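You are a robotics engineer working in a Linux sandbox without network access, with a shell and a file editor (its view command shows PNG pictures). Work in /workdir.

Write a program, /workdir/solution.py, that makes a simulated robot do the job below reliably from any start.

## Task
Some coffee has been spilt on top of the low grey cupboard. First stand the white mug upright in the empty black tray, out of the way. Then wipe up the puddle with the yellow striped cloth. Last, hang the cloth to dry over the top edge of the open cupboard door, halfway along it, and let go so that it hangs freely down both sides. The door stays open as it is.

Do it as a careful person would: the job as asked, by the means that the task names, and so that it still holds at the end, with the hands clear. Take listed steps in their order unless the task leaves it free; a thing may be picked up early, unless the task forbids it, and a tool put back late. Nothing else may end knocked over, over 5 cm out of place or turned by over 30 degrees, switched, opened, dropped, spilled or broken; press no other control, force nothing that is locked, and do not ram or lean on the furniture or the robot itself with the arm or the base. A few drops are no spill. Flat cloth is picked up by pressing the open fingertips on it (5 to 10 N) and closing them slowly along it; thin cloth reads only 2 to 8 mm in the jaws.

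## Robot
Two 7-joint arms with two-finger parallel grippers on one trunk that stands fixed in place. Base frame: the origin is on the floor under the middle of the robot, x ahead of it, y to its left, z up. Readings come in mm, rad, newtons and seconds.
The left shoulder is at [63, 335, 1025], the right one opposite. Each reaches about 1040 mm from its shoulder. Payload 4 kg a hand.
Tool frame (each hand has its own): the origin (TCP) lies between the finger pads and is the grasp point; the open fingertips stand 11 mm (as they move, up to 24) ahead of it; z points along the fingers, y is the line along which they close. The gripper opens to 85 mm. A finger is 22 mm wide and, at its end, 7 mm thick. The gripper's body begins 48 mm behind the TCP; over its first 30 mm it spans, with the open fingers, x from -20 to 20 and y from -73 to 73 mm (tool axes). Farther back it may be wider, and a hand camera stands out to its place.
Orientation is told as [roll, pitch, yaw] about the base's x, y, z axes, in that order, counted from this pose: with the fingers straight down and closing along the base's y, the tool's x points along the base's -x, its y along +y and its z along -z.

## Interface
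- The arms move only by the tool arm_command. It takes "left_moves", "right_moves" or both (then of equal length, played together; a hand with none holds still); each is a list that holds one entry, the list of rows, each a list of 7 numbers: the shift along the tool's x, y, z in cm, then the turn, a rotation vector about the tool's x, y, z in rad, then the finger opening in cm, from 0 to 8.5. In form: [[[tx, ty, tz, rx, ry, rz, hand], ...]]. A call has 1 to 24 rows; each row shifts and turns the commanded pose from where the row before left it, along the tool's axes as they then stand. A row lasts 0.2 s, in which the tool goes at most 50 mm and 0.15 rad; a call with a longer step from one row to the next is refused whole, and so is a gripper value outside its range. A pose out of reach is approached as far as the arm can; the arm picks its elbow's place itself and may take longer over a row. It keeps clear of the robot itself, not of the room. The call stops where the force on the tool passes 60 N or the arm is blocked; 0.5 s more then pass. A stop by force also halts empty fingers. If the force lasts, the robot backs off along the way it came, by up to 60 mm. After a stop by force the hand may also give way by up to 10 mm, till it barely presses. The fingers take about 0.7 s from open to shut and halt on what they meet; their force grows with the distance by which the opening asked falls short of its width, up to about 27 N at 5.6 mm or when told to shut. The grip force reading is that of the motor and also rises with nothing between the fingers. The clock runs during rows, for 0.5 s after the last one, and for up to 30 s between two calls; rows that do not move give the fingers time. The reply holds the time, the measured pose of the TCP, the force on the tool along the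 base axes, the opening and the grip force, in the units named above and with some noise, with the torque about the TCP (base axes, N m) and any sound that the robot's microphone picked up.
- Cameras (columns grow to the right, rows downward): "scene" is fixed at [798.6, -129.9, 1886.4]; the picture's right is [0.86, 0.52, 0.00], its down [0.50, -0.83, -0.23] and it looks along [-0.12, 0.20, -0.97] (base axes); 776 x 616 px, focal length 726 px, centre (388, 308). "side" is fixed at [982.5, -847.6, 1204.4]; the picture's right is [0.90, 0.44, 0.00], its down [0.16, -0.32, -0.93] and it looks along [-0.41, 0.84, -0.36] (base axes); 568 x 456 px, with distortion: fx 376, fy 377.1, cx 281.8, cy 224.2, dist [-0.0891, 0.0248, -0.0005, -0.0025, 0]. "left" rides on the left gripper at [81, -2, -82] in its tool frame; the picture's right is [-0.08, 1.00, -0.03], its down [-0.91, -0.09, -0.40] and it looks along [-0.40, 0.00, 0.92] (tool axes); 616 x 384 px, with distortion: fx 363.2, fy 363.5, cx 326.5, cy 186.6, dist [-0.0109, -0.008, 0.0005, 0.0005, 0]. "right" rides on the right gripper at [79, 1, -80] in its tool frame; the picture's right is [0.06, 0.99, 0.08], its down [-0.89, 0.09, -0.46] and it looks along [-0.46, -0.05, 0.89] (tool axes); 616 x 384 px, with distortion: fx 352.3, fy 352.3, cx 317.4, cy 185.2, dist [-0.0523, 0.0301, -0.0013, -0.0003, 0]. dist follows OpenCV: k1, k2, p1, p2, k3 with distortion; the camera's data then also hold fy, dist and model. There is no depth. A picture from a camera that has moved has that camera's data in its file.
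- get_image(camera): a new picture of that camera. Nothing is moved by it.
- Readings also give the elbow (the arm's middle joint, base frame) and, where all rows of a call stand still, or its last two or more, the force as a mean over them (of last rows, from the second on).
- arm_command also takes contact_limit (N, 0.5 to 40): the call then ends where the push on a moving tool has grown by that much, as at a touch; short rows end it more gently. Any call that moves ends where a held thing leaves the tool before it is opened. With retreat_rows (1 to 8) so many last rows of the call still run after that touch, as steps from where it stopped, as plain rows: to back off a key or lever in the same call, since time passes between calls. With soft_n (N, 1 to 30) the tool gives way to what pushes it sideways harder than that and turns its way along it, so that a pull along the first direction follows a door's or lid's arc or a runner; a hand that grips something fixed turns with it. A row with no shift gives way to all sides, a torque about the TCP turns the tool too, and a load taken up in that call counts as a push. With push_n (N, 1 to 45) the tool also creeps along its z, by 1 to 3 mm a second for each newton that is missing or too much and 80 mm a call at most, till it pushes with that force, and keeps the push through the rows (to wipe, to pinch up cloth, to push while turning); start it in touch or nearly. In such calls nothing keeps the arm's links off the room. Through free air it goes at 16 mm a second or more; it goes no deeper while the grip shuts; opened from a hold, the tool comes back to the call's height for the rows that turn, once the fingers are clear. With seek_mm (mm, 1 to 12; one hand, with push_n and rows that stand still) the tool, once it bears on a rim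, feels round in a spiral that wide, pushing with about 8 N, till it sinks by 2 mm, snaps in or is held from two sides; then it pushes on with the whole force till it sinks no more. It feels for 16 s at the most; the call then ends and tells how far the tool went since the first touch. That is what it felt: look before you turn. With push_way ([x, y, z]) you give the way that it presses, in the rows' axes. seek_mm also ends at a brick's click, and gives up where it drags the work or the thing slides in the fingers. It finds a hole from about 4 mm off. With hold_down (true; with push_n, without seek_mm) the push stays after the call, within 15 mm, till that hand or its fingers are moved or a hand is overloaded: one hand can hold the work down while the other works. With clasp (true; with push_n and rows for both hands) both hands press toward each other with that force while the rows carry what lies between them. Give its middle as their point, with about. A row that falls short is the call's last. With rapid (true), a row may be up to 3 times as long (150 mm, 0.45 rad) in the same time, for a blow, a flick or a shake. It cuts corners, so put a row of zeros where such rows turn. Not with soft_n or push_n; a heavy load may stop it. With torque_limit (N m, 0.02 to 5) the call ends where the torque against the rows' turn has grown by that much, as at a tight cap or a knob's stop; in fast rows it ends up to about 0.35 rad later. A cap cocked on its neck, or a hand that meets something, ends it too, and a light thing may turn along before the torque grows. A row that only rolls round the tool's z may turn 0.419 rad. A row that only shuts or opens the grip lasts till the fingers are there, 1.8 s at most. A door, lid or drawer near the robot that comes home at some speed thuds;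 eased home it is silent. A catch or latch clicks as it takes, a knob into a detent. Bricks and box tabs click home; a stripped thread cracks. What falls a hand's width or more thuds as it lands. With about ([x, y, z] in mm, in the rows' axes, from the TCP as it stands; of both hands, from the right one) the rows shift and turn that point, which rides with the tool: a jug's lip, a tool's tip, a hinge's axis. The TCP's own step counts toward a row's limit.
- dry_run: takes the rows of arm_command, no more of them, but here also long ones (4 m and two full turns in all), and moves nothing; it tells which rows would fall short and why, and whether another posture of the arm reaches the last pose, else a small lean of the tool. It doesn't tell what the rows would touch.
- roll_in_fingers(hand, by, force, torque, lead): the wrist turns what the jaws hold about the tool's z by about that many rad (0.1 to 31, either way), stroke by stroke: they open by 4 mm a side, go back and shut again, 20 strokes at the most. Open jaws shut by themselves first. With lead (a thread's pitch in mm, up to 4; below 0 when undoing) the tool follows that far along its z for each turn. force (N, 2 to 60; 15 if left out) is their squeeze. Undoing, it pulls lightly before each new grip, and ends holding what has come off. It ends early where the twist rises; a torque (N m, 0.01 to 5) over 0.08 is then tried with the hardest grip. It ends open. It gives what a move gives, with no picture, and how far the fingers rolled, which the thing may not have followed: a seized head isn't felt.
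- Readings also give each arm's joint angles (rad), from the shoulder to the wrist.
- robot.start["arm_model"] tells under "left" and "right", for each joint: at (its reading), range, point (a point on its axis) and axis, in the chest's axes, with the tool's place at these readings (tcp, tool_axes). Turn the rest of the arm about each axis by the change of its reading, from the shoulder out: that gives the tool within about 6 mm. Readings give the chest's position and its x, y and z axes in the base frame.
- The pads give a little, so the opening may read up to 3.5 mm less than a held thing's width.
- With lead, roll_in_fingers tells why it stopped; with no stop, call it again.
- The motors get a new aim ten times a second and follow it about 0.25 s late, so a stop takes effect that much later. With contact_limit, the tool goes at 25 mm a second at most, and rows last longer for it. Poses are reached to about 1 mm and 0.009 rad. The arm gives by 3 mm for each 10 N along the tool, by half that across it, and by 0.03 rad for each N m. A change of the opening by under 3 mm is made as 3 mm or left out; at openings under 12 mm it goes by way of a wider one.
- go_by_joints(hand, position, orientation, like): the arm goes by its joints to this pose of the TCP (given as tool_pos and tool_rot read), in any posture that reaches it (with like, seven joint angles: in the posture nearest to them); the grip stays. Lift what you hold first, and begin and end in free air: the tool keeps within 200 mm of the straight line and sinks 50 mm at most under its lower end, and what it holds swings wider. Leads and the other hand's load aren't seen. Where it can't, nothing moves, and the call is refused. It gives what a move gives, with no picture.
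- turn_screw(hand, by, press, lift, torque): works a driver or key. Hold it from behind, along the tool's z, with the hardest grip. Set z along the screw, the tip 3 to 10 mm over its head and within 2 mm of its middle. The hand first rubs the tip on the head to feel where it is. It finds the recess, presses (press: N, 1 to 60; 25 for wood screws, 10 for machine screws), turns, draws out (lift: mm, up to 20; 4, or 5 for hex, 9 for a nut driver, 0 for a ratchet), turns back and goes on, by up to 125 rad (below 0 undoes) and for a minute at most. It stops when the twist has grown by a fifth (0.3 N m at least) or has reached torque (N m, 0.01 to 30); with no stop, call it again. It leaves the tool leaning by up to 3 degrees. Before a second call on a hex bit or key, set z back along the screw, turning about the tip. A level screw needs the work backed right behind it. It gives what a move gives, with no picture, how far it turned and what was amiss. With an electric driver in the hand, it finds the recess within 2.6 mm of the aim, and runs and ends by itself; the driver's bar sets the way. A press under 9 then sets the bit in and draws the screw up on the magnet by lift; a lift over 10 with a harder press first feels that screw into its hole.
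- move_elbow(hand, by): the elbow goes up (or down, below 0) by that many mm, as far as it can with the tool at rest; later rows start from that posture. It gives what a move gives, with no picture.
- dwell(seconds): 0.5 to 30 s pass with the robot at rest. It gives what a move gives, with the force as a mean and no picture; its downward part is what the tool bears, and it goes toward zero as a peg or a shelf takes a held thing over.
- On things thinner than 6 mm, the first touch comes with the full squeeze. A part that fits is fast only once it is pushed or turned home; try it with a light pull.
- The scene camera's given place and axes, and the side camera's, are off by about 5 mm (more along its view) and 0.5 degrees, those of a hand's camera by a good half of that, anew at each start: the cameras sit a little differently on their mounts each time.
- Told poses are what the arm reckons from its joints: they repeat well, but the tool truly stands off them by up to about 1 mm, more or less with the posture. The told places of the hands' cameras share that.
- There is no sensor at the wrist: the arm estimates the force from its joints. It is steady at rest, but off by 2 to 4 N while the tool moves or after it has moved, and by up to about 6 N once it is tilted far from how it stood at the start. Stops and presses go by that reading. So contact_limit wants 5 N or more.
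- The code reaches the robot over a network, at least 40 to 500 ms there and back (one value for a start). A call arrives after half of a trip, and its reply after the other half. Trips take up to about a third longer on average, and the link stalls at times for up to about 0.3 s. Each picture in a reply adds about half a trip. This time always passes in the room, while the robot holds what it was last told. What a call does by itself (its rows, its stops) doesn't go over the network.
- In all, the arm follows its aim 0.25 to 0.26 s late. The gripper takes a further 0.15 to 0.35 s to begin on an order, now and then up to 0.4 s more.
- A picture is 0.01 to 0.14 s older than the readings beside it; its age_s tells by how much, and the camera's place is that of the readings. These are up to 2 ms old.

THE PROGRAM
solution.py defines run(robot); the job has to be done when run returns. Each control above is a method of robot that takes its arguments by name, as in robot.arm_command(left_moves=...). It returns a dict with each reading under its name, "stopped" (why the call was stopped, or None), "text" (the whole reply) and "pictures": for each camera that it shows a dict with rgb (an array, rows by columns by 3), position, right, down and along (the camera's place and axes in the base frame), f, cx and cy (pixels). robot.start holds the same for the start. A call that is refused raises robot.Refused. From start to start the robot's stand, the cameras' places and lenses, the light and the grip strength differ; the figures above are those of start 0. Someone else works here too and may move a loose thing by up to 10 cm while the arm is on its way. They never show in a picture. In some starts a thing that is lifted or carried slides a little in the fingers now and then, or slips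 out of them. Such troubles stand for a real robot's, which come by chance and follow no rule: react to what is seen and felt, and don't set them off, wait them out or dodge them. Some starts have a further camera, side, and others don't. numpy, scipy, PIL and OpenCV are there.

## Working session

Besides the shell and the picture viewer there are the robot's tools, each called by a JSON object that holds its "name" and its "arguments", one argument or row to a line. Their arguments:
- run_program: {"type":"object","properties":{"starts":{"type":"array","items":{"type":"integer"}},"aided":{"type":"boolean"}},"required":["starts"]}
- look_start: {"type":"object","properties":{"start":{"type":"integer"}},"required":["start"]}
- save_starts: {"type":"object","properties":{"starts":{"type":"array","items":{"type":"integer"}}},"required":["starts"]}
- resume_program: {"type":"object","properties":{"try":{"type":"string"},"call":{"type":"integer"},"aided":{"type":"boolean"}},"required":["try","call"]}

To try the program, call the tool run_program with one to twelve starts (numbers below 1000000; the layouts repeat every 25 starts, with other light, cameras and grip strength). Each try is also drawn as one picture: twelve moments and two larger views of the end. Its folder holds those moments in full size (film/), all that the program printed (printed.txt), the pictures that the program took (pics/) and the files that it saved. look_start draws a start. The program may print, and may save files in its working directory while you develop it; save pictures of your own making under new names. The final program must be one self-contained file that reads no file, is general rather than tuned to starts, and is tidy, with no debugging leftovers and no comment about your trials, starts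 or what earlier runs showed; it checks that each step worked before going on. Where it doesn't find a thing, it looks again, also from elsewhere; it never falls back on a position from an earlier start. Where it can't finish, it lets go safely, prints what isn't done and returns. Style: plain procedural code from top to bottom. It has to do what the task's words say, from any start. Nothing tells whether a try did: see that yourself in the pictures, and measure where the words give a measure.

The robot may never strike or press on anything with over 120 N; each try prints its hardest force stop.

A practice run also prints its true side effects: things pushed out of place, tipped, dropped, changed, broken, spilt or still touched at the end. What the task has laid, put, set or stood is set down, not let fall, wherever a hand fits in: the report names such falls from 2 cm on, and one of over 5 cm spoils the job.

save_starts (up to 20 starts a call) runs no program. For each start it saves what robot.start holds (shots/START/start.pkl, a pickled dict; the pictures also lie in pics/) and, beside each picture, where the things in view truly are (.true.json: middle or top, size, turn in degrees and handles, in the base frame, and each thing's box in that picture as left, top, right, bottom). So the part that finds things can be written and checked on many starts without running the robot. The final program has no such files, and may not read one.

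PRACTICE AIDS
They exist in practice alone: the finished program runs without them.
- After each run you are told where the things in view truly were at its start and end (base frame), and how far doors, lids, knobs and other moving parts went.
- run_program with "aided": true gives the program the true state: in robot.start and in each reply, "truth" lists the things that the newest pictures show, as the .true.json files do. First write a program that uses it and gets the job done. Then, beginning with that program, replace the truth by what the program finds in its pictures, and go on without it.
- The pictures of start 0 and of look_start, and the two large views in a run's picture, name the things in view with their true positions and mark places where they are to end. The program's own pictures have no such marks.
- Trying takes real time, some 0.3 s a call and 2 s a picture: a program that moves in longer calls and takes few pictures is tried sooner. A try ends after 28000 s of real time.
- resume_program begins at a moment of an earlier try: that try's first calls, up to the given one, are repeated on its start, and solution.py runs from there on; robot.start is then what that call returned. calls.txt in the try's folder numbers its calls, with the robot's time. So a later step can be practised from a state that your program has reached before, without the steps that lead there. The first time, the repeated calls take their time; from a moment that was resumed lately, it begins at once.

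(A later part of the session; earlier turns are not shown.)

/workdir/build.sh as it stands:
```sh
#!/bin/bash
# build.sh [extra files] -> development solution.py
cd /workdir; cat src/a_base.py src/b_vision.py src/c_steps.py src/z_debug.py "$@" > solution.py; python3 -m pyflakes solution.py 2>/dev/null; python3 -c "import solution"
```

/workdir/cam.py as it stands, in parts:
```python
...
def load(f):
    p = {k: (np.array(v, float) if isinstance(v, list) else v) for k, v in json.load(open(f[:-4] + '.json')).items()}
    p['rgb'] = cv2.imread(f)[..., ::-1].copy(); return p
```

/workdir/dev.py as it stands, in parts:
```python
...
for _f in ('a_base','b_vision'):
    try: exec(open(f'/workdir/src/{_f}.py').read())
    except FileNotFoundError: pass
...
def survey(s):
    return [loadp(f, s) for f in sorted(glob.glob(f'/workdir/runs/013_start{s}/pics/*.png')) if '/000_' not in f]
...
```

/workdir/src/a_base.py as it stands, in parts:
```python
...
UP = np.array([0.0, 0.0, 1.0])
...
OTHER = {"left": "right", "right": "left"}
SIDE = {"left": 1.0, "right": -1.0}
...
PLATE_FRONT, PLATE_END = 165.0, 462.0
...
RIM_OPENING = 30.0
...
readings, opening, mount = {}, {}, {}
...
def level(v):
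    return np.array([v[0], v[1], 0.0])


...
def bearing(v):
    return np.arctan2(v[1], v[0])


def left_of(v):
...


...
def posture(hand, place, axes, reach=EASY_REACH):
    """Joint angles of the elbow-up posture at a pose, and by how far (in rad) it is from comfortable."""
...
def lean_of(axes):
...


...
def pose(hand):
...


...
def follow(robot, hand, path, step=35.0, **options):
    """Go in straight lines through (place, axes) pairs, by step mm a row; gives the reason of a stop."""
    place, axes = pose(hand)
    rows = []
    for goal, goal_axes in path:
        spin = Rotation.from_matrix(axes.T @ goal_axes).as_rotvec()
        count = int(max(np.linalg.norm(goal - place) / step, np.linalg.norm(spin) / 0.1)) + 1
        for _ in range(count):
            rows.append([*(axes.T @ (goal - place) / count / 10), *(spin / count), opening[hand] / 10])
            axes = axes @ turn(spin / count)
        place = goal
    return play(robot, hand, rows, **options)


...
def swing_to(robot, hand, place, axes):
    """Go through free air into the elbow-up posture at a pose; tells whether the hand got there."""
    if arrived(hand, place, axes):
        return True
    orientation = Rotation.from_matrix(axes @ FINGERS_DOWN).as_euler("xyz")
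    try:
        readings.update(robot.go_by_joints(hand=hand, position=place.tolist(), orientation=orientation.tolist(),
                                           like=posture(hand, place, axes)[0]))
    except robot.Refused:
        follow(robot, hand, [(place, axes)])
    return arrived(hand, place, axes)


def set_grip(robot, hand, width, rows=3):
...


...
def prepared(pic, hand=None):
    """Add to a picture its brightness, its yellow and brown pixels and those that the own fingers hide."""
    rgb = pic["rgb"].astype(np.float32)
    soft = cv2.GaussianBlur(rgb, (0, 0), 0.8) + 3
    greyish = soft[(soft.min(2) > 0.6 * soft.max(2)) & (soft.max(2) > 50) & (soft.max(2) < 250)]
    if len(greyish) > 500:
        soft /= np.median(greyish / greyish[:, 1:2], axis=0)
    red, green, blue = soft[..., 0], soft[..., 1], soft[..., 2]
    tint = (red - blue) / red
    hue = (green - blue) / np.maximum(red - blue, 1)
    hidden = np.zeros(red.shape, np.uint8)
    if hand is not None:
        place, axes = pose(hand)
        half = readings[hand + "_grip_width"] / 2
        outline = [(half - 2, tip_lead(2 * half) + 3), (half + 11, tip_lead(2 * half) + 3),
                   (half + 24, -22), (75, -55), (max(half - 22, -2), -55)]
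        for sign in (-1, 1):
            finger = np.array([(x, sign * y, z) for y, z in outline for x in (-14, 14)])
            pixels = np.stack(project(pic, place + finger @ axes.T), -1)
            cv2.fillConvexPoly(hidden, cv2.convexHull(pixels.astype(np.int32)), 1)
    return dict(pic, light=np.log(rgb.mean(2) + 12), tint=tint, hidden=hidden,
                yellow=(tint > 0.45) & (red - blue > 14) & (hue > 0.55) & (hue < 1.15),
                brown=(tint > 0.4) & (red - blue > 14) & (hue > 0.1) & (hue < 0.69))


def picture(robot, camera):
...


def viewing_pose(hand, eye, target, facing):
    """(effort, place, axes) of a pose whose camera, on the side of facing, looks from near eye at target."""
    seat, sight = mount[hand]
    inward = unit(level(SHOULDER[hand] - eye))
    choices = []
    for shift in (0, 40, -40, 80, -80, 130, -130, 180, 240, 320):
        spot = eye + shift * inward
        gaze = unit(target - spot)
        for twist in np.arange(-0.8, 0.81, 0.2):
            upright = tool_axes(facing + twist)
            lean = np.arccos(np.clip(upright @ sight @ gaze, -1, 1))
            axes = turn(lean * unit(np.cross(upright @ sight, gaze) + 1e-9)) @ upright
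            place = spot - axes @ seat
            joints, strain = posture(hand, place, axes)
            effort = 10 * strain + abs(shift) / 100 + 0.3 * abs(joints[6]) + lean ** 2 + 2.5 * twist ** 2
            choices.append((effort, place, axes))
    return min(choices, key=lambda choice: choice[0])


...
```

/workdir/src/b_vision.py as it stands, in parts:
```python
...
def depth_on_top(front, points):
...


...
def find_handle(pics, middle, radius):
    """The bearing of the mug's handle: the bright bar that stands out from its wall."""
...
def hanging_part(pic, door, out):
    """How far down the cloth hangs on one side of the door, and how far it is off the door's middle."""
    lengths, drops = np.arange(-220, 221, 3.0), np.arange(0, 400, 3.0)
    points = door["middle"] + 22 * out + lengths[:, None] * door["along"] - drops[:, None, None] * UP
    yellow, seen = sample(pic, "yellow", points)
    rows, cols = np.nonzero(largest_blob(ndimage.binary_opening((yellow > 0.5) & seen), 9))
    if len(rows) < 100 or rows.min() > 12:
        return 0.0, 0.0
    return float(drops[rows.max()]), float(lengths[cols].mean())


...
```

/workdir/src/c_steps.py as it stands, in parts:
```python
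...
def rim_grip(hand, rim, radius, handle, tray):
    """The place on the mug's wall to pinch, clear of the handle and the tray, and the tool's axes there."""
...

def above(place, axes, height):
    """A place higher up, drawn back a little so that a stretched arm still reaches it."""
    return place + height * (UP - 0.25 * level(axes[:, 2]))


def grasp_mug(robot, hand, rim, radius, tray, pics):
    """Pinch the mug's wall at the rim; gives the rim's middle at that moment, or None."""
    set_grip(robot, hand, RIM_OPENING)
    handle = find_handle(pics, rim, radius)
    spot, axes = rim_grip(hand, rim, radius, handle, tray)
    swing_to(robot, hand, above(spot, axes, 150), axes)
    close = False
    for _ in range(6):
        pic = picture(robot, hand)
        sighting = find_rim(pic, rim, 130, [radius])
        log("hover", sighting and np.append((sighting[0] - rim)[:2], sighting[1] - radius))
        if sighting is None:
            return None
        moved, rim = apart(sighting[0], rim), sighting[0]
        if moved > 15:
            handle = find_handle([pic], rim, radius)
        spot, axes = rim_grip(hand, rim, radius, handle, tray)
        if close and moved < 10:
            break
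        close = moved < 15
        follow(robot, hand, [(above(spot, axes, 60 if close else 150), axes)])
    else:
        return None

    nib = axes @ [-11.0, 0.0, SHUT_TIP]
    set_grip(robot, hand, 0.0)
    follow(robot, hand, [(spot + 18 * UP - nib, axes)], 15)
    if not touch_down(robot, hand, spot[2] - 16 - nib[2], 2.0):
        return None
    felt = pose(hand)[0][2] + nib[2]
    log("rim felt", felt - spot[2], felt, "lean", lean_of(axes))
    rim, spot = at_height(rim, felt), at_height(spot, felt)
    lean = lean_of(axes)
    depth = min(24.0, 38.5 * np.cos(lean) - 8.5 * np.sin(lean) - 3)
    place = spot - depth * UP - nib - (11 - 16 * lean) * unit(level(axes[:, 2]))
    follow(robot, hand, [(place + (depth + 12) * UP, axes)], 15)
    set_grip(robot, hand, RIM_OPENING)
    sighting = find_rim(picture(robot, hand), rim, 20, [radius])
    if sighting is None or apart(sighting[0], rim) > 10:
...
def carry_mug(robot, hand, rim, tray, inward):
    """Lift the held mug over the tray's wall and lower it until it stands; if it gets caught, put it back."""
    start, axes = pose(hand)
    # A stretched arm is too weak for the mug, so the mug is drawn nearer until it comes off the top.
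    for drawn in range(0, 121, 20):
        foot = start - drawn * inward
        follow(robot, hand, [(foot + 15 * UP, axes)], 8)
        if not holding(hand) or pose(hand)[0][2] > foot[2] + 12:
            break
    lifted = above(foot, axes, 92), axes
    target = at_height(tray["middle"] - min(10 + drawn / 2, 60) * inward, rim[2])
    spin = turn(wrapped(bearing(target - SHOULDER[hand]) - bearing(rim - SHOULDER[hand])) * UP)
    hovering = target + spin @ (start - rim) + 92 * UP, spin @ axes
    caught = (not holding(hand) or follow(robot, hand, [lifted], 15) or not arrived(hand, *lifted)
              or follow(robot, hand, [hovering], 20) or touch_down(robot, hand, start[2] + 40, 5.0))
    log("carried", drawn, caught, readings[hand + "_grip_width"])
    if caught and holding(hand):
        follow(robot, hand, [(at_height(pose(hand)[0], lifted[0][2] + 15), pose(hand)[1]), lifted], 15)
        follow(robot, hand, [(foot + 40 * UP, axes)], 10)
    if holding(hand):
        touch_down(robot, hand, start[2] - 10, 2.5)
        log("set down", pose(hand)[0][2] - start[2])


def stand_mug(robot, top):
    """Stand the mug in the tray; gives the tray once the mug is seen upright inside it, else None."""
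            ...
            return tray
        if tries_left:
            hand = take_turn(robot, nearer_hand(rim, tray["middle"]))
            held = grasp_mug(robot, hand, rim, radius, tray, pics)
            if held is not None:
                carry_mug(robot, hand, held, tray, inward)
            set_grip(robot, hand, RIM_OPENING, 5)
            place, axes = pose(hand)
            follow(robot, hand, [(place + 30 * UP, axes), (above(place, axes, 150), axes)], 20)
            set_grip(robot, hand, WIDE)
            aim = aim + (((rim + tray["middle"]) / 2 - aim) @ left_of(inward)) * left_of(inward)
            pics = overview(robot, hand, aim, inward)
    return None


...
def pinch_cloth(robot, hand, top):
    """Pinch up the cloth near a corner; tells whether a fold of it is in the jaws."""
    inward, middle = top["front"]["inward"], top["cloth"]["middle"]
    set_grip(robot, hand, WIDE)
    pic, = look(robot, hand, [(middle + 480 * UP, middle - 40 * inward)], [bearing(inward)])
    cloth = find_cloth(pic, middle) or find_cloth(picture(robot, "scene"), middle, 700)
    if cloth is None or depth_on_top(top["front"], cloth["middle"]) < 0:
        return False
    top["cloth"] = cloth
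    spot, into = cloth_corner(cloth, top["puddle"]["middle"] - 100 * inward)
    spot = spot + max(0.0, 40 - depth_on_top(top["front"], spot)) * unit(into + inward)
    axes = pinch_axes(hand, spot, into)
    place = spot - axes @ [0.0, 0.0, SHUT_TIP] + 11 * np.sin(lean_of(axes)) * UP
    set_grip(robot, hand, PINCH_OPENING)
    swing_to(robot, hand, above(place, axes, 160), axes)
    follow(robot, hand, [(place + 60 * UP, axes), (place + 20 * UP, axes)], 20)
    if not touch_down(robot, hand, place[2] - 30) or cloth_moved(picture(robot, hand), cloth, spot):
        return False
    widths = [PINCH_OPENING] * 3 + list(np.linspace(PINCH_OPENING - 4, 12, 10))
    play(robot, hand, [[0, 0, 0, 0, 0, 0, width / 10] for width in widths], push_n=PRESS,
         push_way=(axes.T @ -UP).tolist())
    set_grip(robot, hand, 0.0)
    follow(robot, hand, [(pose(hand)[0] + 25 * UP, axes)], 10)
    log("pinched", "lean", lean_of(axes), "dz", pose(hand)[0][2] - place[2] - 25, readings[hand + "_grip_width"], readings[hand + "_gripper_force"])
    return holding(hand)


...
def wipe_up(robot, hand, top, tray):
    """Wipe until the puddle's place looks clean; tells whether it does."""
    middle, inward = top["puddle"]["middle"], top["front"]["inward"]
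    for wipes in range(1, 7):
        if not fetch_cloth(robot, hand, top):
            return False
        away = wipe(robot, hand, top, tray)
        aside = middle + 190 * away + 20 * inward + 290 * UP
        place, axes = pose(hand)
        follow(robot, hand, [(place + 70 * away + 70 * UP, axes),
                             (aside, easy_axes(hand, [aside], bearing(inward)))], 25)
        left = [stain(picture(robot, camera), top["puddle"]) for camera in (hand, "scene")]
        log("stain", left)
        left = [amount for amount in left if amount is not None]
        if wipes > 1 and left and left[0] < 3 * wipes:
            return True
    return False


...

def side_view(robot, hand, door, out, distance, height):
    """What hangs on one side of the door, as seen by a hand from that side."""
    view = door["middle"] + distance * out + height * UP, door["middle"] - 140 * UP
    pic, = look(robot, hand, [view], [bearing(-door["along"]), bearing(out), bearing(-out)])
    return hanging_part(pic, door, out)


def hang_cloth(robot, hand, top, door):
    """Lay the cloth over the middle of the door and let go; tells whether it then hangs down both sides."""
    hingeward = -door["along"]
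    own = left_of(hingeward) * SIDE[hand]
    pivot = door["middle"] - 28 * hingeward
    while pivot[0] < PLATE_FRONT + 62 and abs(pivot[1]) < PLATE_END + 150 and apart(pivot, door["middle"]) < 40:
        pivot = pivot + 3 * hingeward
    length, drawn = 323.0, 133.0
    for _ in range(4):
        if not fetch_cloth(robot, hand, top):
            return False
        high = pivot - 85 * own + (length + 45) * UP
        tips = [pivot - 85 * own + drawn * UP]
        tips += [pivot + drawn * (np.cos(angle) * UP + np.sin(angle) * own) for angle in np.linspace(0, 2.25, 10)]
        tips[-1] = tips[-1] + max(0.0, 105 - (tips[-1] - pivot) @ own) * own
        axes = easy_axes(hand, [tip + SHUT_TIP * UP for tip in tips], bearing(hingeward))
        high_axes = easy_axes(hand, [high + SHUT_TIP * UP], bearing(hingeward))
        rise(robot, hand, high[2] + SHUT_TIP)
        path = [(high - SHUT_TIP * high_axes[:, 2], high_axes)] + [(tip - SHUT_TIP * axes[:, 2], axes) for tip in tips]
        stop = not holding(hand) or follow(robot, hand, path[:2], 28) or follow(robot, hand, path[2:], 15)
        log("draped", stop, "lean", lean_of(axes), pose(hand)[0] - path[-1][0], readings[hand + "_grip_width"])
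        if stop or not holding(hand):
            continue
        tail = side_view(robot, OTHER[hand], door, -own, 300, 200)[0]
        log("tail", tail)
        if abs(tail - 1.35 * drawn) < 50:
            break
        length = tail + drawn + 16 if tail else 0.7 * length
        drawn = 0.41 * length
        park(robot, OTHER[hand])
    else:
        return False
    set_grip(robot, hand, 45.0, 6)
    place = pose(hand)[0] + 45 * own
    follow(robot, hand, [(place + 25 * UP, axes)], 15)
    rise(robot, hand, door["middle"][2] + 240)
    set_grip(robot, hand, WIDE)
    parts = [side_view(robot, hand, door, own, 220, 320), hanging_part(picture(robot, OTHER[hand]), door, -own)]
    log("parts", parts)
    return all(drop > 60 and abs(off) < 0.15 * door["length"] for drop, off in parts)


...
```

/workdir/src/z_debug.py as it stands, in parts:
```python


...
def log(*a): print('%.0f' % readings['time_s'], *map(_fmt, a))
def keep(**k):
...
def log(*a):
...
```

```bash
cd /workdir && cat > ed.py <<'E'
class F:
    def __init__(s,p): s.p='/workdir/src/'+p+'.py'; s.s=open(s.p).read()
    def rep(s,a,b):
        assert s.s.count(a)==1,(s.s.count(a),a); s.s=s.s.replace(a,b); open(s.p,'w').write(s.s)
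    def span(s,a,b,new):
        i=s.s.index(a); j=s.s.index(b,i) if b else len(s.s); s.s=s.s[:i]+new+s.s[j:]; open(s.p,'w').write(s.s)
A,B,C=F('a_base'),F('b_vision'),F('c_steps')
E
python3 - <<'E'
from ed import *
A.rep('yellow=(tint > 0.45)','yellow=(tint > 0.3)')
A.rep('''    except robot.Refused:
''','''    except robot.Refused as why:
        log("REFUSED", hand, place, str(why)[:110], str(why)[110:220])
''')
C.span('''    set_grip(robot, hand, RIM_OPENING)
    handle''','''    close = False''','''    set_grip(robot, hand, 0.0)
    handle = find_handle(pics, rim, radius)
    spot, axes = rim_grip(hand, rim, radius, handle, tray)
    swing_to(robot, hand, backed_off(spot, axes, 150), axes)
''')
C.rep('above(spot, axes, 60 if close else 150)','backed_off(spot, axes, 55 if close else 150)')
C.rep('''    set_grip(robot, hand, 0.0)
    follow(robot, hand, [(spot + 18''','''    follow(robot, hand, [(spot + 18''')
C.span('def above(','def grasp_mug','''def backed_off(place, axes, height):
    """The place that lies so much higher, back along the fingers."""
    return place + height * (UP - level(axes[:, 2]))


''')
C.rep('lifted = above(foot, axes, 92), axes','lifted = foot + 92 * UP - 25 * level(axes[:, 2]), axes')
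C.rep('(above(place, axes, 150), axes)','(backed_off(place, axes, 150), axes)')
C.rep('above(place, axes, 160)','backed_off(place, axes, 160)')
C.rep('''        aside = middle + 190 * away + 20 * inward + 290 * UP
        place, axes = pose(hand)
''','''        place, axes = pose(hand)
        aside = middle + 210 * away + (20 - 200 * lean_of(axes)) * inward + 330 * UP
''')
C.span('def side_view','def hang_cloth','''def side_view(robot, hand, door, out, height):
    """What hangs on one side of the door, as a hand sees it from that side; None if it gets no view."""
    target = door["middle"] - 110 * UP
    eyes = [door["middle"] + distance * out - shift * door["along"] + (height + extra) * UP
            for distance in (300, 400) for shift in (0, 70, 140) for extra in (0, 70)]
    facings = bearing(out) + np.arange(4) * np.pi / 2
    plans = [viewing_pose(hand, eye, target, facing, 0) for eye in eyes for facing in facings
             if eye[0] > PLATE_FRONT + 100 or abs(eye[1]) > PLATE_END + 200]
    for effort, place, axes in sorted(plans, key=lambda plan: plan[0])[:6]:
        if swing_to(robot, hand, place, axes):
            part = hanging_part(picture(robot, hand), door, out)
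            log("side view", hand, effort, place, part)
            if part is not None:
                return part
    return None


''')
C.rep('length, drawn = 323.0, 133.0','length, drawn = 323.0, 142.0')
C.rep('''tail = side_view(robot, OTHER[hand], door, -own, 300, 200)[0]
        log("tail", tail)
        if abs(tail - 1.35 * drawn) < 50:
            break
        length = tail + drawn + 16 if tail else 0.7 * length
        drawn = 0.41 * length''','''tail = side_view(robot, OTHER[hand], door, -own, 190)
        if tail is None or 0.7 * drawn < tail[0] < 1.8 * drawn:
            break
        length = tail[0] + drawn + 16 if tail[0] else 0.75 * length
        drawn = 0.44 * length''')
C.rep('side_view(robot, hand, door, own, 220, 320)','side_view(robot, hand, door, own, 260)')
C.rep('''    return all(drop > 60 and abs(off) < 0.15 * door["length"] for drop, off in parts)''','''    return all(part is not None and part[0] > 60 and abs(part[1]) < 0.15 * door["length"] for part in parts)''')
C.rep('''pose(hand)[0] - path[-1][0], readings[hand + "_grip_width"])''','''readings[hand + "_grip_width"], readings[hand + "_gripper_force"])''')
A.rep('def viewing_pose(hand, eye, target, facing):','def viewing_pose(hand, eye, target, facing, slack=320):')
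A.rep('for shift in (0, 40, -40, 80, -80, 130, -130, 180, 240, 320):','for shift in range(-min(slack, 120), slack + 1, 40):')
B.rep('22 * out','32 * out')
B.rep('''    rows, cols = np.nonzero(largest''','''    if seen[drops < 200][:, np.abs(lengths) < 70].mean() < 0.6:
        return None
    rows, cols = np.nonzero(largest''')
E
cat > tmp/mugonly.py <<'E'


def work(robot, to_do):
    top = survey(robot)
    keep(top=top)
    if top and stand_mug(robot, top): to_do.clear()
    raise SystemExit if 0 else _Done(to_do)
class _Done(Exception): pass
_run = run
def run(robot):
    try: _run(robot)
    except _Done as e: print('ok' if not e.args[0] else 'FAIL')
E
./build.sh tmp/mugonly.py
cat > t4.py <<'E'
from dev import *
import pickle
np.set_printoptions(precision=2,suppress=True)
for d in sorted(glob.glob('runs/01[47]_start*/state.pkl')):
    st=pickle.load(open(d,'rb')); mount.update(st['mount']); door=st['door']; h=st['hand']; own=left_of(-door['along'])*SIDE[h]
    print(d[5:-10],h,door['middle'].round())
    for hand,out,height in ((OTHER[h],-own,190),(h,own,260)):
        target = door["middle"] - 110 * UP
        pl=[(*viewing_pose(hand, eye, target, bearing(out)+k*np.pi/2, 0),(distance,shift,extra,k)) for distance in (300, 400) for shift in (0, 70, 140) for extra in (0, 70) for k in range(4) for eye in [door["middle"] + distance * out - shift * door["along"] + (height + extra) * UP] if eye[0] > PLATE_FRONT + 100 or abs(eye[1]) > PLATE_END + 200]
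        e,p,a,k=min(pl,key=lambda x:x[0]); print('   ',hand,'%.2f'%e,k,p.round(),'lean %.2f'%lean_of(a),np.array(posture(hand,p,a)[0]),'depth %.0f'%depth_on_top(st['top']['front'],p))
E
python3 t4.py
```

```text
014_start14 right [ 208. -497.  713.]
    left 0.82 (400, 70, 0, 0) [ 274. -206.  868.] lean 0.51 [ 0.99  0.63  0.    1.74 -0.77  0.55 -1.88] depth -203
    right 0.11 (300, 0, 70, 0) [ 207. -705.  965.] lean 0.07 [-1.22  0.35  0.    1.71 -0.03  1.15 -0.37] depth -248
014_start2 left [ 482. -117.  708.]
    right 0.26 (300, 0, 70, 0) [ 642. -241.  912.] lean 0.25 [ 0.08  0.96  0.    0.79 -0.13  1.61 -0.66] depth -208
    left 0.87 (300, 140, 0, 0) [369.  84. 908.] lean 0.37 [ 0.4   0.33  0.    2.05 -0.54  0.74 -2.34] depth -197
017_start1 left [429. -50. 695.]
    right 0.31 (300, 0, 70, 0) [ 581. -179.  898.] lean 0.26 [ 0.17  0.79  0.    1.18 -0.2   1.34 -0.82] depth -252
    left 0.76 (300, 140, 0, 0) [354. 169. 906.] lean 0.39 [ 0.16  0.19  0.    2.28 -0.65  0.64 -2.  ] depth -143
017_start12 right [ 243. -506.  709.]
    left 0.74 (300, 140, 70, 3) [ 316. -264.  897.] lean 0.54 [ 1.13  0.63  0.    1.64 -0.22  0.34 -1.24] depth -208
    right 0.16 (300, 0, 70, 0) [ 251. -710.  975.] lean 0.22 [-1.15  0.49  0.    1.46 -0.07  1.4  -0.36] depth -232
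017_start13 left [ 470. -217.  713.]
    right 0.35 (400, 0, 70, 0) [ 435. -511.  915.] lean 0.30 [-0.62  0.53  0.    1.64 -0.25  1.18 -0.86] depth -313
    left 0.45 (300, 140, 70, 3) [572.  10. 968.] lean 0.58 [ 0.32  0.54  0.    1.56 -0.68  0.8  -0.1 ] depth -136
017_start4 right [ 270. -514.  699.]
    left 0.89 (400, 140, 0, 0) [ 304. -204.  854.] lean 0.53 [ 0.93  0.68  0.    1.71 -0.84  0.58 -1.97] depth -224
    right 0.11 (300, 0, 70, 0) [ 333. -710.  957.] lean 0.15 [-1.01  0.54  0.    1.44 -0.1   1.29 -0.29] depth -178
017_start5 right [ 357. -452.  701.]
    left 0.83 (400, 70, 0, 0) [ 339. -158.  862.] lean 0.53 [ 0.87  0.6   0.    1.87 -0.94  0.42 -1.82] depth -272
    right 0.18 (300, 0, 70, 0) [ 412. -648.  967.] lean 0.18 [-0.82  0.55  0.    1.39 -0.14  1.33 -0.48] depth -202
017_start7 left [382. -14. 718.]
    right 0.35 (300, 0, 70, 0) [ 526. -150.  917.] lean 0.27 [ 0.22  0.65  0.    1.39 -0.25  1.24 -0.91] depth -247Traceback (most recent call last):
  File "/workdir/t4.py", line 10, in <module>
    e,p,a,k=min(pl,key=lambda x:x[0]); print('   ',hand,'%.2f'%e,k,p.round(),'lean %.2f'%lean_of(a),np.array(posture(hand,p,a)[0]),'depth %.0f'%depth_on_top(st['top']['front'],p))
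            ~~~^^^^^^^^^^^^^^^^^^^^^^
ValueError: min() iterable argument is empty
```

{"name": "run_program", "arguments": {
  "starts": [0,6,8,9,10,11,25,26,27,28,29,30]
}}

```text
start 0: the program ran to its end; ended at 80 s after 34 calls; force stops 0; side effects: none; picture: runs/018_start0/film.png
truly, at the start (base frame, mm): mug middle [1006.0, 141.0, 776.0], turned 12.0 degrees; tray top [885.0, 358.0, 731.0], turned -87.0 degrees; dish cloth middle [897.0, -103.0, 727.0], its own corners [[714.0, 22.0, 728.0], [771.0, -275.0, 728.0], [1071.0, -224.0, 728.0], [1013.0, 73.0, 728.0]], 100% lying open; letter tray middle [885.0, 358.0, 757.0], turned -87.0 degrees
truly, at the end (base frame, mm): mug middle [863.0, 370.0, 779.0], turned 30.0 degrees; tray top [885.0, 358.0, 731.0], turned -87.0 degrees; dish cloth middle [897.0, -103.0, 727.0], its own corners [[714.0, 22.0, 728.0], [771.0, -275.0, 728.0], [1071.0, -224.0, 728.0], [1013.0, 73.0, 728.0]], 100% lying open
ok

start 6: the program ran to its end; ended at 67 s after 31 calls; force stops 0; side effects: none; picture: runs/018_start6/film.png
truly, at the start (base frame, mm): mug middle [576.0, 558.0, 790.0], turned 43.0 degrees; tray top [346.0, 647.0, 742.0], turned -43.0 degrees; dish cloth middle [671.0, 320.0, 739.0], its own corners [[451.0, 285.0, 739.0], [697.0, 108.0, 739.0], [879.0, 352.0, 739.0], [634.0, 528.0, 739.0]], 100% lying open; letter tray middle [346.0, 647.0, 771.0], turned -43.0 degrees
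truly, at the end (base frame, mm): mug middle [354.0, 670.0, 794.0], turned 63.0 degrees; dish cloth middle [671.0, 320.0, 739.0], its own corners [[451.0, 285.0, 739.0], [697.0, 108.0, 739.0], [879.0, 352.0, 739.0], [634.0, 528.0, 739.0]], 100% lying open
ok

start 8: the program ran to its end; ended at 70 s after 31 calls; force stops 0; side effects: none; picture: runs/018_start8/film.png
truly, at the start (base frame, mm): mug middle [570.0, 587.0, 767.0], turned 27.0 degrees; tray top [348.0, 670.0, 724.0], turned -46.0 degrees; dish cloth middle [660.0, 331.0, 721.0], its own corners [[439.0, 304.0, 721.0], [678.0, 118.0, 722.0], [870.0, 354.0, 721.0], [631.0, 540.0, 721.0]], 100% lying open; letter tray middle [348.0, 670.0, 751.0], turned -46.0 degrees
truly, at the end (base frame, mm): mug middle [362.0, 680.0, 771.0], turned 46.0 degrees; dish cloth middle [660.0, 331.0, 721.0], its own corners [[439.0, 304.0, 721.0], [678.0, 118.0, 722.0], [870.0, 354.0, 721.0], [631.0, 540.0, 721.0]], 100% lying open
ok

start 9: the program ran to its end; ended at 68 s after 31 calls; force stops 0; side effects: none; picture: runs/018_start9/film.png
truly, at the start (base frame, mm): mug middle [552.0, 603.0, 786.0], turned 37.0 degrees; tray top [312.0, 678.0, 739.0], turned -39.0 degrees; dish cloth middle [663.0, 379.0, 735.0], its own corners [[447.0, 326.0, 736.0], [707.0, 170.0, 736.0], [869.0, 427.0, 736.0], [609.0, 583.0, 736.0]], 100% lying open; letter tray middle [312.0, 678.0, 766.0], turned -39.0 degrees
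truly, at the end (base frame, mm): mug middle [325.0, 698.0, 790.0], turned 61.0 degrees; tray top [312.0, 678.0, 739.0], turned -39.0 degrees; dish cloth middle [663.0, 379.0, 735.0], its own corners [[447.0, 326.0, 736.0], [707.0, 170.0, 736.0], [869.0, 427.0, 736.0], [609.0, 583.0, 736.0]], 100% lying open
ok

start 10: the program ran to its end; ended at 71 s after 31 calls; force stops 0; side effects: none; picture: runs/018_start10/film.png
truly, at the start (base frame, mm): mug middle [554.0, 613.0, 775.0], turned 34.0 degrees; dish cloth middle [662.0, 385.0, 730.0], its own corners [[447.0, 330.0, 730.0], [708.0, 177.0, 731.0], [867.0, 436.0, 730.0], [605.0, 589.0, 730.0]], 100% lying open; letter tray middle [307.0, 680.0, 762.0], turned -38.0 degrees
truly, at the end (base frame, mm): mug middle [308.0, 704.0, 779.0], turned 58.0 degrees; dish cloth middle [662.0, 385.0, 730.0], its own corners [[447.0, 330.0, 730.0], [708.0, 177.0, 731.0], [867.0, 436.0, 730.0], [605.0, 589.0, 730.0]], 100% lying open
ok

start 11: the program ran to its end; ended at 65 s after 31 calls; force stops 0; side effects: none; picture: runs/018_start11/film.png
truly, at the start (base frame, mm): mug middle [562.0, 603.0, 769.0], turned 59.0 degrees; tray top [327.0, 689.0, 727.0], turned -42.0 degrees; dish cloth middle [659.0, 369.0, 723.0], its own corners [[441.0, 329.0, 723.0], [690.0, 158.0, 724.0], [867.0, 405.0, 723.0], [618.0, 576.0, 723.0]], 100% lying open; letter tray middle [327.0, 689.0, 757.0], turned -42.0 degrees
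truly, at the end (base frame, mm): mug middle [328.0, 715.0, 773.0], turned 83.0 degrees; tray top [327.0, 689.0, 727.0], turned -42.0 degrees; dish cloth middle [659.0, 369.0, 723.0], its own corners [[441.0, 329.0, 723.0], [690.0, 158.0, 724.0], [867.0, 405.0, 723.0], [618.0, 576.0, 723.0]], 100% lying open
ok

start 25: the program ran to its end; ended at 75 s after 34 calls; force stops 0; side effects: none; picture: runs/018_start25/film.png
truly, at the start (base frame, mm): mug middle [1006.0, 141.0, 776.0], turned 12.0 degrees; tray top [885.0, 358.0, 731.0], turned -87.0 degrees; dish cloth middle [897.0, -103.0, 727.0], its own corners [[714.0, 22.0, 728.0], [771.0, -275.0, 728.0], [1071.0, -224.0, 728.0], [1013.0, 73.0, 728.0]], 100% lying open; letter tray middle [885.0, 358.0, 757.0], turned -87.0 degrees
truly, at the end (base frame, mm): mug middle [872.0, 366.0, 779.0], turned 27.0 degrees; tray top [885.0, 358.0, 731.0], turned -87.0 degrees; dish cloth middle [897.0, -103.0, 727.0], its own corners [[714.0, 22.0, 728.0], [771.0, -275.0, 728.0], [1071.0, -224.0, 728.0], [1013.0, 73.0, 728.0]], 100% lying open
ok

start 26: the program ran to its end; ended at 67 s after 31 calls; force stops 0; side effects: none; picture: runs/018_start26/film.png
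truly, at the start (base frame, mm): mug middle [499.0, 639.0, 775.0], turned 64.0 degrees; tray top [273.0, 704.0, 729.0], turned -39.0 degrees; dish cloth middle [623.0, 404.0, 725.0], its own corners [[407.0, 352.0, 726.0], [666.0, 195.0, 726.0], [828.0, 452.0, 726.0], [569.0, 609.0, 726.0]], 100% lying open; letter tray middle [273.0, 704.0, 756.0], turned -39.0 degrees
truly, at the end (base frame, mm): mug middle [271.0, 731.0, 778.0], turned 87.0 degrees; tray top [273.0, 704.0, 729.0], turned -39.0 degrees; dish cloth middle [623.0, 404.0, 725.0], its own corners [[407.0, 352.0, 726.0], [666.0, 195.0, 726.0], [828.0, 452.0, 726.0], [569.0, 609.0, 726.0]], 100% lying open
ok

start 27: the program ran to its end; ended at 81 s after 31 calls; force stops 0; side effects: none; picture: runs/018_start27/film.png
truly, at the start (base frame, mm): mug middle [590.0, 594.0, 782.0], turned 55.0 degrees; tray top [368.0, 688.0, 737.0], turned -45.0 degrees; dish cloth middle [684.0, 353.0, 734.0], its own corners [[464.0, 323.0, 734.0], [705.0, 140.0, 734.0], [894.0, 379.0, 734.0], [653.0, 562.0, 734.0]], 100% lying open; letter tray middle [368.0, 688.0, 765.0], turned -45.0 degrees
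truly, at the end (base frame, mm): mug middle [363.0, 712.0, 786.0], turned 89.0 degrees; dish cloth middle [684.0, 353.0, 734.0], its own corners [[464.0, 323.0, 734.0], [705.0, 140.0, 734.0], [894.0, 379.0, 734.0], [653.0, 562.0, 734.0]], 100% lying open
ok

start 28: the program ran to its end; ended at 81 s after 31 calls; force stops 0; side effects: none; picture: runs/018_start28/film.png
truly, at the start (base frame, mm): mug middle [647.0, 546.0, 781.0], turned 33.0 degrees; tray top [420.0, 657.0, 734.0], turned -49.0 degrees; dish cloth middle [710.0, 299.0, 731.0], its own corners [[488.0, 287.0, 731.0], [715.0, 86.0, 731.0], [921.0, 309.0, 731.0], [694.0, 510.0, 731.0]], 100% lying open; letter tray middle [420.0, 657.0, 762.0], turned -49.0 degrees
truly, at the end (base frame, mm): mug middle [427.0, 687.0, 785.0], turned 58.0 degrees; tray top [420.0, 657.0, 734.0], turned -49.0 degrees; dish cloth middle [710.0, 299.0, 731.0], its own corners [[488.0, 287.0, 731.0], [715.0, 86.0, 731.0], [921.0, 309.0, 731.0], [694.0, 510.0, 731.0]], 100% lying open
ok

start 29: the program ran to its end; ended at 80 s after 33 calls; force stops 0; side effects: none; picture: runs/018_start29/film.png
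truly, at the start (base frame, mm): mug middle [850.0, -59.0, 775.0], turned 8.0 degrees; tray top [748.0, 169.0, 729.0], turned -90.0 degrees; dish cloth middle [736.0, -291.0, 725.0], its own corners [[559.0, -157.0, 726.0], [601.0, -457.0, 726.0], [903.0, -420.0, 726.0], [861.0, -121.0, 726.0]], 100% lying open; letter tray middle [748.0, 169.0, 755.0], turned -90.0 degrees
truly, at the end (base frame, mm): mug middle [747.0, 181.0, 778.0], turned 27.0 degrees; tray top [748.0, 170.0, 729.0], turned -90.0 degrees; dish cloth middle [736.0, -291.0, 725.0], its own corners [[559.0, -157.0, 726.0], [601.0, -457.0, 726.0], [903.0, -420.0, 726.0], [861.0, -121.0, 726.0]], 100% lying open
ok

start 30: the program ran to its end; ended at 85 s after 31 calls; force stops 0; side effects: none; picture: runs/018_start30/film.png
truly, at the start (base frame, mm): mug middle [933.0, 9.0, 777.0], turned 0.0 degrees; tray top [819.0, 231.0, 737.0], turned -88.0 degrees; dish cloth middle [822.0, -230.0, 733.0], its own corners [[641.0, -102.0, 733.0], [693.0, -400.0, 734.0], [993.0, -354.0, 733.0], [942.0, -56.0, 733.0]], 100% lying open; letter tray middle [819.0, 231.0, 766.0], turned -88.0 degrees
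truly, at the end (base frame, mm): mug middle [833.0, 234.0, 781.0], turned 13.0 degrees; tray top [819.0, 231.0, 737.0], turned -88.0 degrees; dish cloth middle [822.0, -230.0, 733.0], its own corners [[641.0, -102.0, 733.0], [693.0, -400.0, 734.0], [993.0, -354.0, 733.0], [942.0, -56.0, 733.0]], 100% lying open
ok
```

```bash
cd /workdir; for d in runs/018_start*; do echo ${d#runs/018_} $(grep -v ' tray ' $d/log.txt | cut -d' ' -f2- | sed 's/hover //; s/rim felt //; s/mug grip \([0-9.]*\).*/w \1/; s/carried //; s/False//' | tr '\n' '|'); done
python3 - <<'E'
from ed import *
C.rep('''for shift in (0, 70, 140) for extra in (0, 70)]''','''for shift in (0, 70, 140, 210) for extra in (0, 70)]''')
C.rep('''             if eye[0] > PLATE_FRONT + 100 or abs(eye[1]) > PLATE_END + 200]''','''             if eye[0] > PLATE_FRONT + 90 or abs(eye[1]) > PLATE_END + 200]''')
E
sed -i 's/(0, 70, 140)/(0, 70, 140, 210)/; s/FRONT + 100/FRONT + 90/' t4.py; python3 t4.py | grep -v ' right 0'; ./build.sh
```

```text
start0 [-2.21 -0.56 -0.11]|[0.24 -0.40 -0.35]|-4.9 824 lean 0.77|w 7.6|STOP stopped in row 3 (left hand): the arm was blocked; the commanded pose is now the measured one|60 7.6|set down 3.8|
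start10 [-0.26 0.39 -0.06]|[0.88 -0.58 -0.31]|-0.84 819 lean 0.30|w 6.5|0 5.9|set down 8.1|
start11 [-0.27 0.16 0.12]|[0.78 0.20 -0.06]|0.24 816 lean 0.30|w 6.7|0 6.7|set down 4.4|
start25 [0.62 1.36 -0.00]|[1.38 0.24 -0.39]|0.99 823 lean 0.79|w 8.0|STOP stopped in row 3 (left hand): the arm was blocked; the commanded pose is now the measured one|60 8.0|set down 3.7|
start26 [0.42 0.94 0.28]|[1.24 0.18 -0.01]|-1.25 824 lean 0.30|w 6.8|0 6.5|set down 6.5|
start27 [-2.12 -0.40 -0.06]|[0.17 -0.39 0.08]|-0.28 830 lean 0.30|w 7.2|0 7.2|set down 3.7|
start28 [-0.77 -0.96 0.05]|[-0.06 -0.97 0.50]|0.37 832 lean 0.30|w 7.1|0 7.1|set down 3.9|
start29 [9.6 1.66 0.98]|[0.32 -0.72 0.99]|0.90 825 lean 0.70|w 8.1|20 6.8|set down 11.6|
start30 [-1.35 -1.65 0.14]|[0.35 0.56 -0.59]|2.10 821 lean 0.75|w 8.0|0 8.0|set down 3.9|
start6 [-0.58 -1.21 -0.41]|[1.11 0.36 -0.87]|-0.49 841 lean 0.30|w 7.2|0 7.2|set down 4.0|
start8 [-1.14 -0.16 0.23]|[1.57 0.43 -0.15]|-2.13 814 lean 0.30|w 6.8|0 6.8|set down 3.8|
start9 [-1.73 -1.17 0.40]|[-0.05 -0.11 0.14]|-3.2 836 lean 0.30|w 7.3|0 7.3|set down 4.2|
014_start14 right [ 208. -497.  713.]
    left 0.63 (300, 210, 0, 3) [ 346. -268.  855.] lean 0.67 [ 0.93  0.77  0.    1.61 -1.12  0.49 -0.27] depth -128
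014_start2 left [ 482. -117.  708.]
    left 0.83 (400, 210, 0, 0) [328. 190. 924.] lean 0.50 [-0.04  0.17  0.    2.29 -0.71  0.84 -1.74] depth -159
017_start1 left [429. -50. 695.]
    left 0.74 (400, 210, 70, 0) [322. 282. 982.] lean 0.46 [-0.35  0.01  0.    2.19 -0.51  1.1  -1.71] depth -79
017_start12 right [ 243. -506.  709.]
    left 0.58 (300, 210, 0, 3) [ 371. -264.  844.] lean 0.59 [ 0.92  0.8   0.    1.53 -0.87  0.5  -0.51] depth -153
017_start13 left [ 470. -217.  713.]
    left 0.45 (300, 210, 70, 3) [632.   9. 975.] lean 0.54 [ 0.28  0.74  0.    1.14 -0.57  1.12 -0.26] depth -77
017_start4 right [ 270. -514.  699.]
    left 0.80 (300, 210, 70, 3) [ 335. -253.  900.] lean 0.56 [ 1.09  0.62  0.    1.66 -0.3   0.33 -1.38] depth -191
017_start5 right [ 357. -452.  701.]
    left 0.56 (300, 210, 0, 3) [ 420. -194.  847.] lean 0.66 [ 0.79  0.73  0.    1.76 -1.32  0.39 -0.15] depth -191
017_start7 left [382. -14. 718.]
    left 0.73 (300, 140, 0, 0) [308. 210. 916.] lean 0.33 [ 0.08  0.14  0.    2.27 -0.45  0.83 -1.99] depth -148
```

{"name": "run_program", "arguments": {
  "starts": [4,10,25,29,32,36,37,38,39,26]
}}

```text
start 4: the program ran to its end; ended at 220 s after 79 calls; force stops 0; side effects: dish cloth on the floor; picture: runs/019_start4/film.png
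truly, at the start (base frame, mm): mug middle [850.0, -59.0, 775.0], turned 8.0 degrees; tray top [748.0, 169.0, 729.0], turned -90.0 degrees; dish cloth middle [736.0, -291.0, 725.0], its own corners [[559.0, -157.0, 726.0], [601.0, -457.0, 726.0], [903.0, -420.0, 726.0], [861.0, -121.0, 726.0]], 100% lying open; letter tray middle [748.0, 169.0, 755.0], turned -90.0 degrees; smeared printout middle [711.0, 471.0, 725.0], its own corners [[560.0, 572.0, 725.0], [565.0, 362.0, 725.0], [862.0, 369.0, 725.0], [857.0, 579.0, 725.0]], 100% lying open
truly, at the end (base frame, mm): mug middle [762.0, 188.0, 778.0], turned 29.0 degrees; tray top [748.0, 170.0, 729.0], turned -90.0 degrees; dish cloth middle [281.0, -560.0, 14.0], its own corners [[219.0, -561.0, -2.0], [324.0, -690.0, -3.0], [251.0, -455.0, 42.0], [406.0, -597.0, -4.0]], 30% lying open
truly, parts that move: right low cupboard door turns from 0 (shut) to 108 (open) degrees: 107.2 at the start, 107.2 to 107.2 on the way, 107.2 at the end; top drawer unit drawer slides from 0 (shut) to 455 (open) mm: 0 at the start, 0 to 0 on the way, 0 at the end
Not done: hang the cloth over the door

start 10: the program ran to its end; ended at 233 s after 79 calls; force stops 0; side effects: none; picture: runs/019_start10/film.png
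truly, at the start (base frame, mm): mug middle [554.0, 613.0, 775.0], turned 34.0 degrees; dish cloth middle [662.0, 385.0, 730.0], its own corners [[447.0, 330.0, 730.0], [708.0, 177.0, 731.0], [867.0, 436.0, 730.0], [605.0, 589.0, 730.0]], 100% lying open; letter tray middle [307.0, 680.0, 762.0], turned -38.0 degrees
truly, at the end (base frame, mm): mug middle [311.0, 699.0, 779.0], turned 57.0 degrees; dish cloth middle [456.0, -47.0, 654.0], its own corners [[425.0, -56.0, 506.0], [501.0, -39.0, 658.0], [453.0, -95.0, 551.0], [457.0, -72.0, 651.0]], 16% lying open; letter tray middle [307.0, 680.0, 762.0], turned -38.0 degrees; smeared printout middle [48.0, 838.0, 730.0], its own corners [[-125.0, 782.0, 730.0], [43.0, 656.0, 730.0], [221.0, 893.0, 730.0], [53.0, 1019.0, 730.0]], 100% lying open
truly, parts that move: right low cupboard door turns from 0 (shut) to 108 (open) degrees: 83.5 at the start, 83.5 to 83.5 on the way, 83.5 at the end
All three steps are done.

start 25: the program ran to its end; ended at 227 s after 90 calls; force stops 0; side effects: none; picture: runs/019_start25/film.png
truly, at the start (base frame, mm): mug middle [1006.0, 141.0, 776.0], turned 12.0 degrees; tray top [885.0, 358.0, 731.0], turned -87.0 degrees; dish cloth middle [897.0, -103.0, 727.0], its own corners [[714.0, 22.0, 728.0], [771.0, -275.0, 728.0], [1071.0, -224.0, 728.0], [1013.0, 73.0, 728.0]], 100% lying open; letter tray middle [885.0, 358.0, 757.0], turned -87.0 degrees
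truly, at the end (base frame, mm): mug middle [896.0, 367.0, 779.0], turned 25.0 degrees; tray top [885.0, 358.0, 731.0], turned -87.0 degrees; dish cloth middle [415.0, -217.0, 649.0], its own corners [[408.0, -184.0, 498.0], [402.0, -228.0, 642.0], [467.0, -251.0, 530.0], [442.0, -236.0, 642.0]], 12% lying open
truly, parts that move: right low cupboard door turns from 0 (shut) to 108 (open) degrees: 80.4 at the start, 80.4 to 80.4 on the way, 80.4 at the end
All three steps are done.

start 29: the program ran to its end; ended at 232 s after 79 calls; force stops 0; side effects: none; picture: runs/019_start29/film.png
truly, at the start (base frame, mm): mug middle [850.0, -59.0, 775.0], turned 8.0 degrees; tray top [748.0, 169.0, 729.0], turned -90.0 degrees; dish cloth middle [736.0, -291.0, 725.0], its own corners [[559.0, -157.0, 726.0], [601.0, -457.0, 726.0], [903.0, -420.0, 726.0], [861.0, -121.0, 726.0]], 100% lying open; letter tray middle [748.0, 169.0, 755.0], turned -90.0 degrees
truly, at the end (base frame, mm): mug middle [758.0, 178.0, 778.0], turned 27.0 degrees; dish cloth middle [276.0, -506.0, 647.0], its own corners [[249.0, -551.0, 488.0], [216.0, -486.0, 689.0], [345.0, -443.0, 552.0], [238.0, -460.0, 683.0]], 13% lying open
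truly, parts that move: right low cupboard door turns from 0 (shut) to 108 (open) degrees: 107.2 at the start, 107.2 to 107.2 on the way, 107.2 at the end; top drawer unit drawer slides from 0 (shut) to 455 (open) mm: 0 at the start, 0 to 0 on the way, 0 at the end
All three steps are done.

start 32: the program ran to its end; ended at 214 s after 79 calls; force stops 0; side effects: none; picture: runs/019_start32/film.png
truly, at the start (base frame, mm): mug middle [520.0, 676.0, 788.0], turned 58.0 degrees; tray top [273.0, 749.0, 744.0], turned -42.0 degrees; dish cloth middle [603.0, 427.0, 740.0], its own corners [[385.0, 389.0, 741.0], [633.0, 216.0, 741.0], [811.0, 462.0, 741.0], [563.0, 635.0, 741.0]], 100% lying open; letter tray middle [273.0, 749.0, 774.0], turned -42.0 degrees
truly, at the end (base frame, mm): mug middle [272.0, 769.0, 792.0], turned 85.0 degrees; tray top [273.0, 749.0, 744.0], turned -42.0 degrees; dish cloth middle [369.0, -24.0, 662.0], its own corners [[354.0, -10.0, 508.0], [383.0, -27.0, 663.0], [427.0, -3.0, 551.0], [405.0, -2.0, 652.0]], 12% lying open; letter tray middle [273.0, 749.0, 774.0], turned -42.0 degrees; smeared printout middle [27.0, 927.0, 740.0], its own corners [[-150.0, 885.0, 740.0], [8.0, 746.0, 740.0], [204.0, 969.0, 740.0], [47.0, 1107.0, 740.0]], 100% lying open
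truly, parts that move: right low cupboard door turns from 0 (shut) to 108 (open) degrees: 90 at the start, 90 to 90 on the way, 90 at the end
All three steps are done.

start 36: the program ran to its end; ended at 256 s after 87 calls; force stops 0; side effects: none; picture: runs/019_start36/film.png
truly, at the start (base frame, mm): mug middle [562.0, 603.0, 769.0], turned 59.0 degrees; tray top [327.0, 689.0, 727.0], turned -42.0 degrees; dish cloth middle [659.0, 369.0, 723.0], its own corners [[441.0, 329.0, 723.0], [690.0, 158.0, 724.0], [867.0, 405.0, 723.0], [618.0, 576.0, 723.0]], 100% lying open; letter tray middle [327.0, 689.0, 757.0], turned -42.0 degrees
truly, at the end (base frame, mm): mug middle [319.0, 711.0, 773.0], turned 87.0 degrees; tray top [327.0, 689.0, 727.0], turned -42.0 degrees; dish cloth middle [441.0, -68.0, 646.0], its own corners [[380.0, -51.0, 483.0], [446.0, -114.0, 688.0], [416.0, -146.0, 556.0], [453.0, -107.0, 668.0]], 13% lying open; letter tray middle [327.0, 689.0, 757.0], turned -42.0 degrees; smeared printout middle [80.0, 865.0, 723.0], its own corners [[-97.0, 821.0, 723.0], [62.0, 684.0, 723.0], [256.0, 908.0, 723.0], [98.0, 1046.0, 723.0]], 100% lying open
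truly, parts that move: right low cupboard door turns from 0 (shut) to 108 (open) degrees: 90 at the start, 90 to 90 on the way, 90 at the end
All three steps are done.

start 37: the program ran to its end; ended at 230 s after 78 calls; force stops 0; side effects: none; picture: runs/019_start37/film.png
truly, at the start (base frame, mm): mug middle [852.0, -125.0, 783.0], turned 0.0 degrees; tray top [767.0, 92.0, 737.0], turned -93.0 degrees; dish cloth middle [725.0, -367.0, 733.0], its own corners [[557.0, -221.0, 733.0], [579.0, -523.0, 734.0], [882.0, -507.0, 733.0], [860.0, -205.0, 733.0]], 100% lying open; letter tray middle [767.0, 92.0, 766.0], turned -93.0 degrees; smeared printout middle [750.0, 395.0, 733.0], its own corners [[606.0, 506.0, 733.0], [597.0, 296.0, 733.0], [894.0, 284.0, 733.0], [903.0, 494.0, 733.0]], 100% lying open
truly, at the end (base frame, mm): mug middle [794.0, 99.0, 787.0], turned 13.0 degrees; dish cloth middle [261.0, -503.0, 655.0], its own corners [[252.0, -555.0, 488.0], [253.0, -469.0, 696.0], [254.0, -482.0, 557.0], [280.0, -473.0, 691.0]], 9% lying open
truly, parts that move: right low cupboard door turns from 0 (shut) to 108 (open) degrees: 96.6 at the start, 96.6 to 96.6 on the way, 96.6 at the end; top drawer unit drawer slides from 0 (shut) to 455 (open) mm: 0 at the start, 0 to 0 on the way, 0 at the end
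All three steps are done.

start 38: the program ran to its end; ended at 290 s after 120 calls; force stops 0; side effects: none; picture: runs/019_start38/film.png
truly, at the start (base frame, mm): mug middle [1011.0, 166.0, 782.0], turned -9.0 degrees; tray top [893.0, 386.0, 742.0], turned -84.0 degrees; dish cloth middle [928.0, -73.0, 738.0], its own corners [[739.0, 42.0, 739.0], [811.0, -252.0, 739.0], [1108.0, -185.0, 739.0], [1035.0, 109.0, 739.0]], 100% lying open
truly, at the end (base frame, mm): mug middle [901.0, 395.0, 786.0], turned 19.0 degrees; tray top [893.0, 386.0, 742.0], turned -84.0 degrees; dish cloth middle [473.0, -221.0, 661.0], its own corners [[453.0, -197.0, 515.0], [480.0, -233.0, 649.0], [393.0, -272.0, 557.0], [485.0, -235.0, 660.0]], 16% lying open
truly, parts that move: right low cupboard door turns from 0 (shut) to 108 (open) degrees: 81.7 at the start, 81.7 to 81.7 on the way, 81.7 at the end
All three steps are done.

start 39: the program ran to its end; ended at 231 s after 77 calls; force stops 0; side effects: none; picture: runs/019_start39/film.png
truly, at the start (base frame, mm): mug middle [790.0, -105.0, 783.0], turned 9.0 degrees; tray top [694.0, 104.0, 740.0], turned -89.0 degrees; dish cloth middle [685.0, -357.0, 737.0], its own corners [[507.0, -223.0, 737.0], [551.0, -523.0, 738.0], [852.0, -485.0, 737.0], [809.0, -186.0, 737.0]], 100% lying open; letter tray middle [694.0, 104.0, 767.0], turned -89.0 degrees
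truly, at the end (base frame, mm): mug middle [710.0, 119.0, 786.0], turned 25.0 degrees; tray top [695.0, 105.0, 740.0], turned -89.0 degrees; dish cloth middle [258.0, -494.0, 660.0], its own corners [[227.0, -521.0, 517.0], [175.0, -483.0, 672.0], [304.0, -457.0, 548.0], [247.0, -432.0, 686.0]], 12% lying open
truly, parts that move: right low cupboard door turns from 0 (shut) to 108 (open) degrees: 90 at the start, 90 to 90 on the way, 90 at the end; top drawer unit drawer slides from 0 (shut) to 455 (open) mm: 0 at the start, 0 to 0 on the way, 0 at the end
All three steps are done.

start 26: the program ran to its end; ended at 206 s after 85 calls; force stops 0; side effects: none; picture: runs/019_start26/film.png
truly, at the start (base frame, mm): mug middle [499.0, 639.0, 775.0], turned 64.0 degrees; tray top [273.0, 704.0, 729.0], turned -39.0 degrees; dish cloth middle [623.0, 404.0, 725.0], its own corners [[407.0, 352.0, 726.0], [666.0, 195.0, 726.0], [828.0, 452.0, 726.0], [569.0, 609.0, 726.0]], 100% lying open; letter tray middle [273.0, 704.0, 756.0], turned -39.0 degrees
truly, at the end (base frame, mm): mug middle [270.0, 730.0, 778.0], turned 87.0 degrees; tray top [273.0, 704.0, 729.0], turned -39.0 degrees; dish cloth middle [431.0, -51.0, 652.0], its own corners [[396.0, -69.0, 502.0], [434.0, -91.0, 657.0], [420.0, -103.0, 539.0], [450.0, -80.0, 661.0]], 9% lying open; letter tray middle [273.0, 704.0, 756.0], turned -39.0 degrees; smeared printout middle [16.0, 865.0, 725.0], its own corners [[-158.0, 812.0, 725.0], [8.0, 684.0, 725.0], [190.0, 919.0, 725.0], [23.0, 1047.0, 725.0]], 100% lying open
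truly, parts that move: right low cupboard door turns from 0 (shut) to 108 (open) degrees: 90 at the start, 90 to 90 on the way, 90 at the end
All three steps are done.
```

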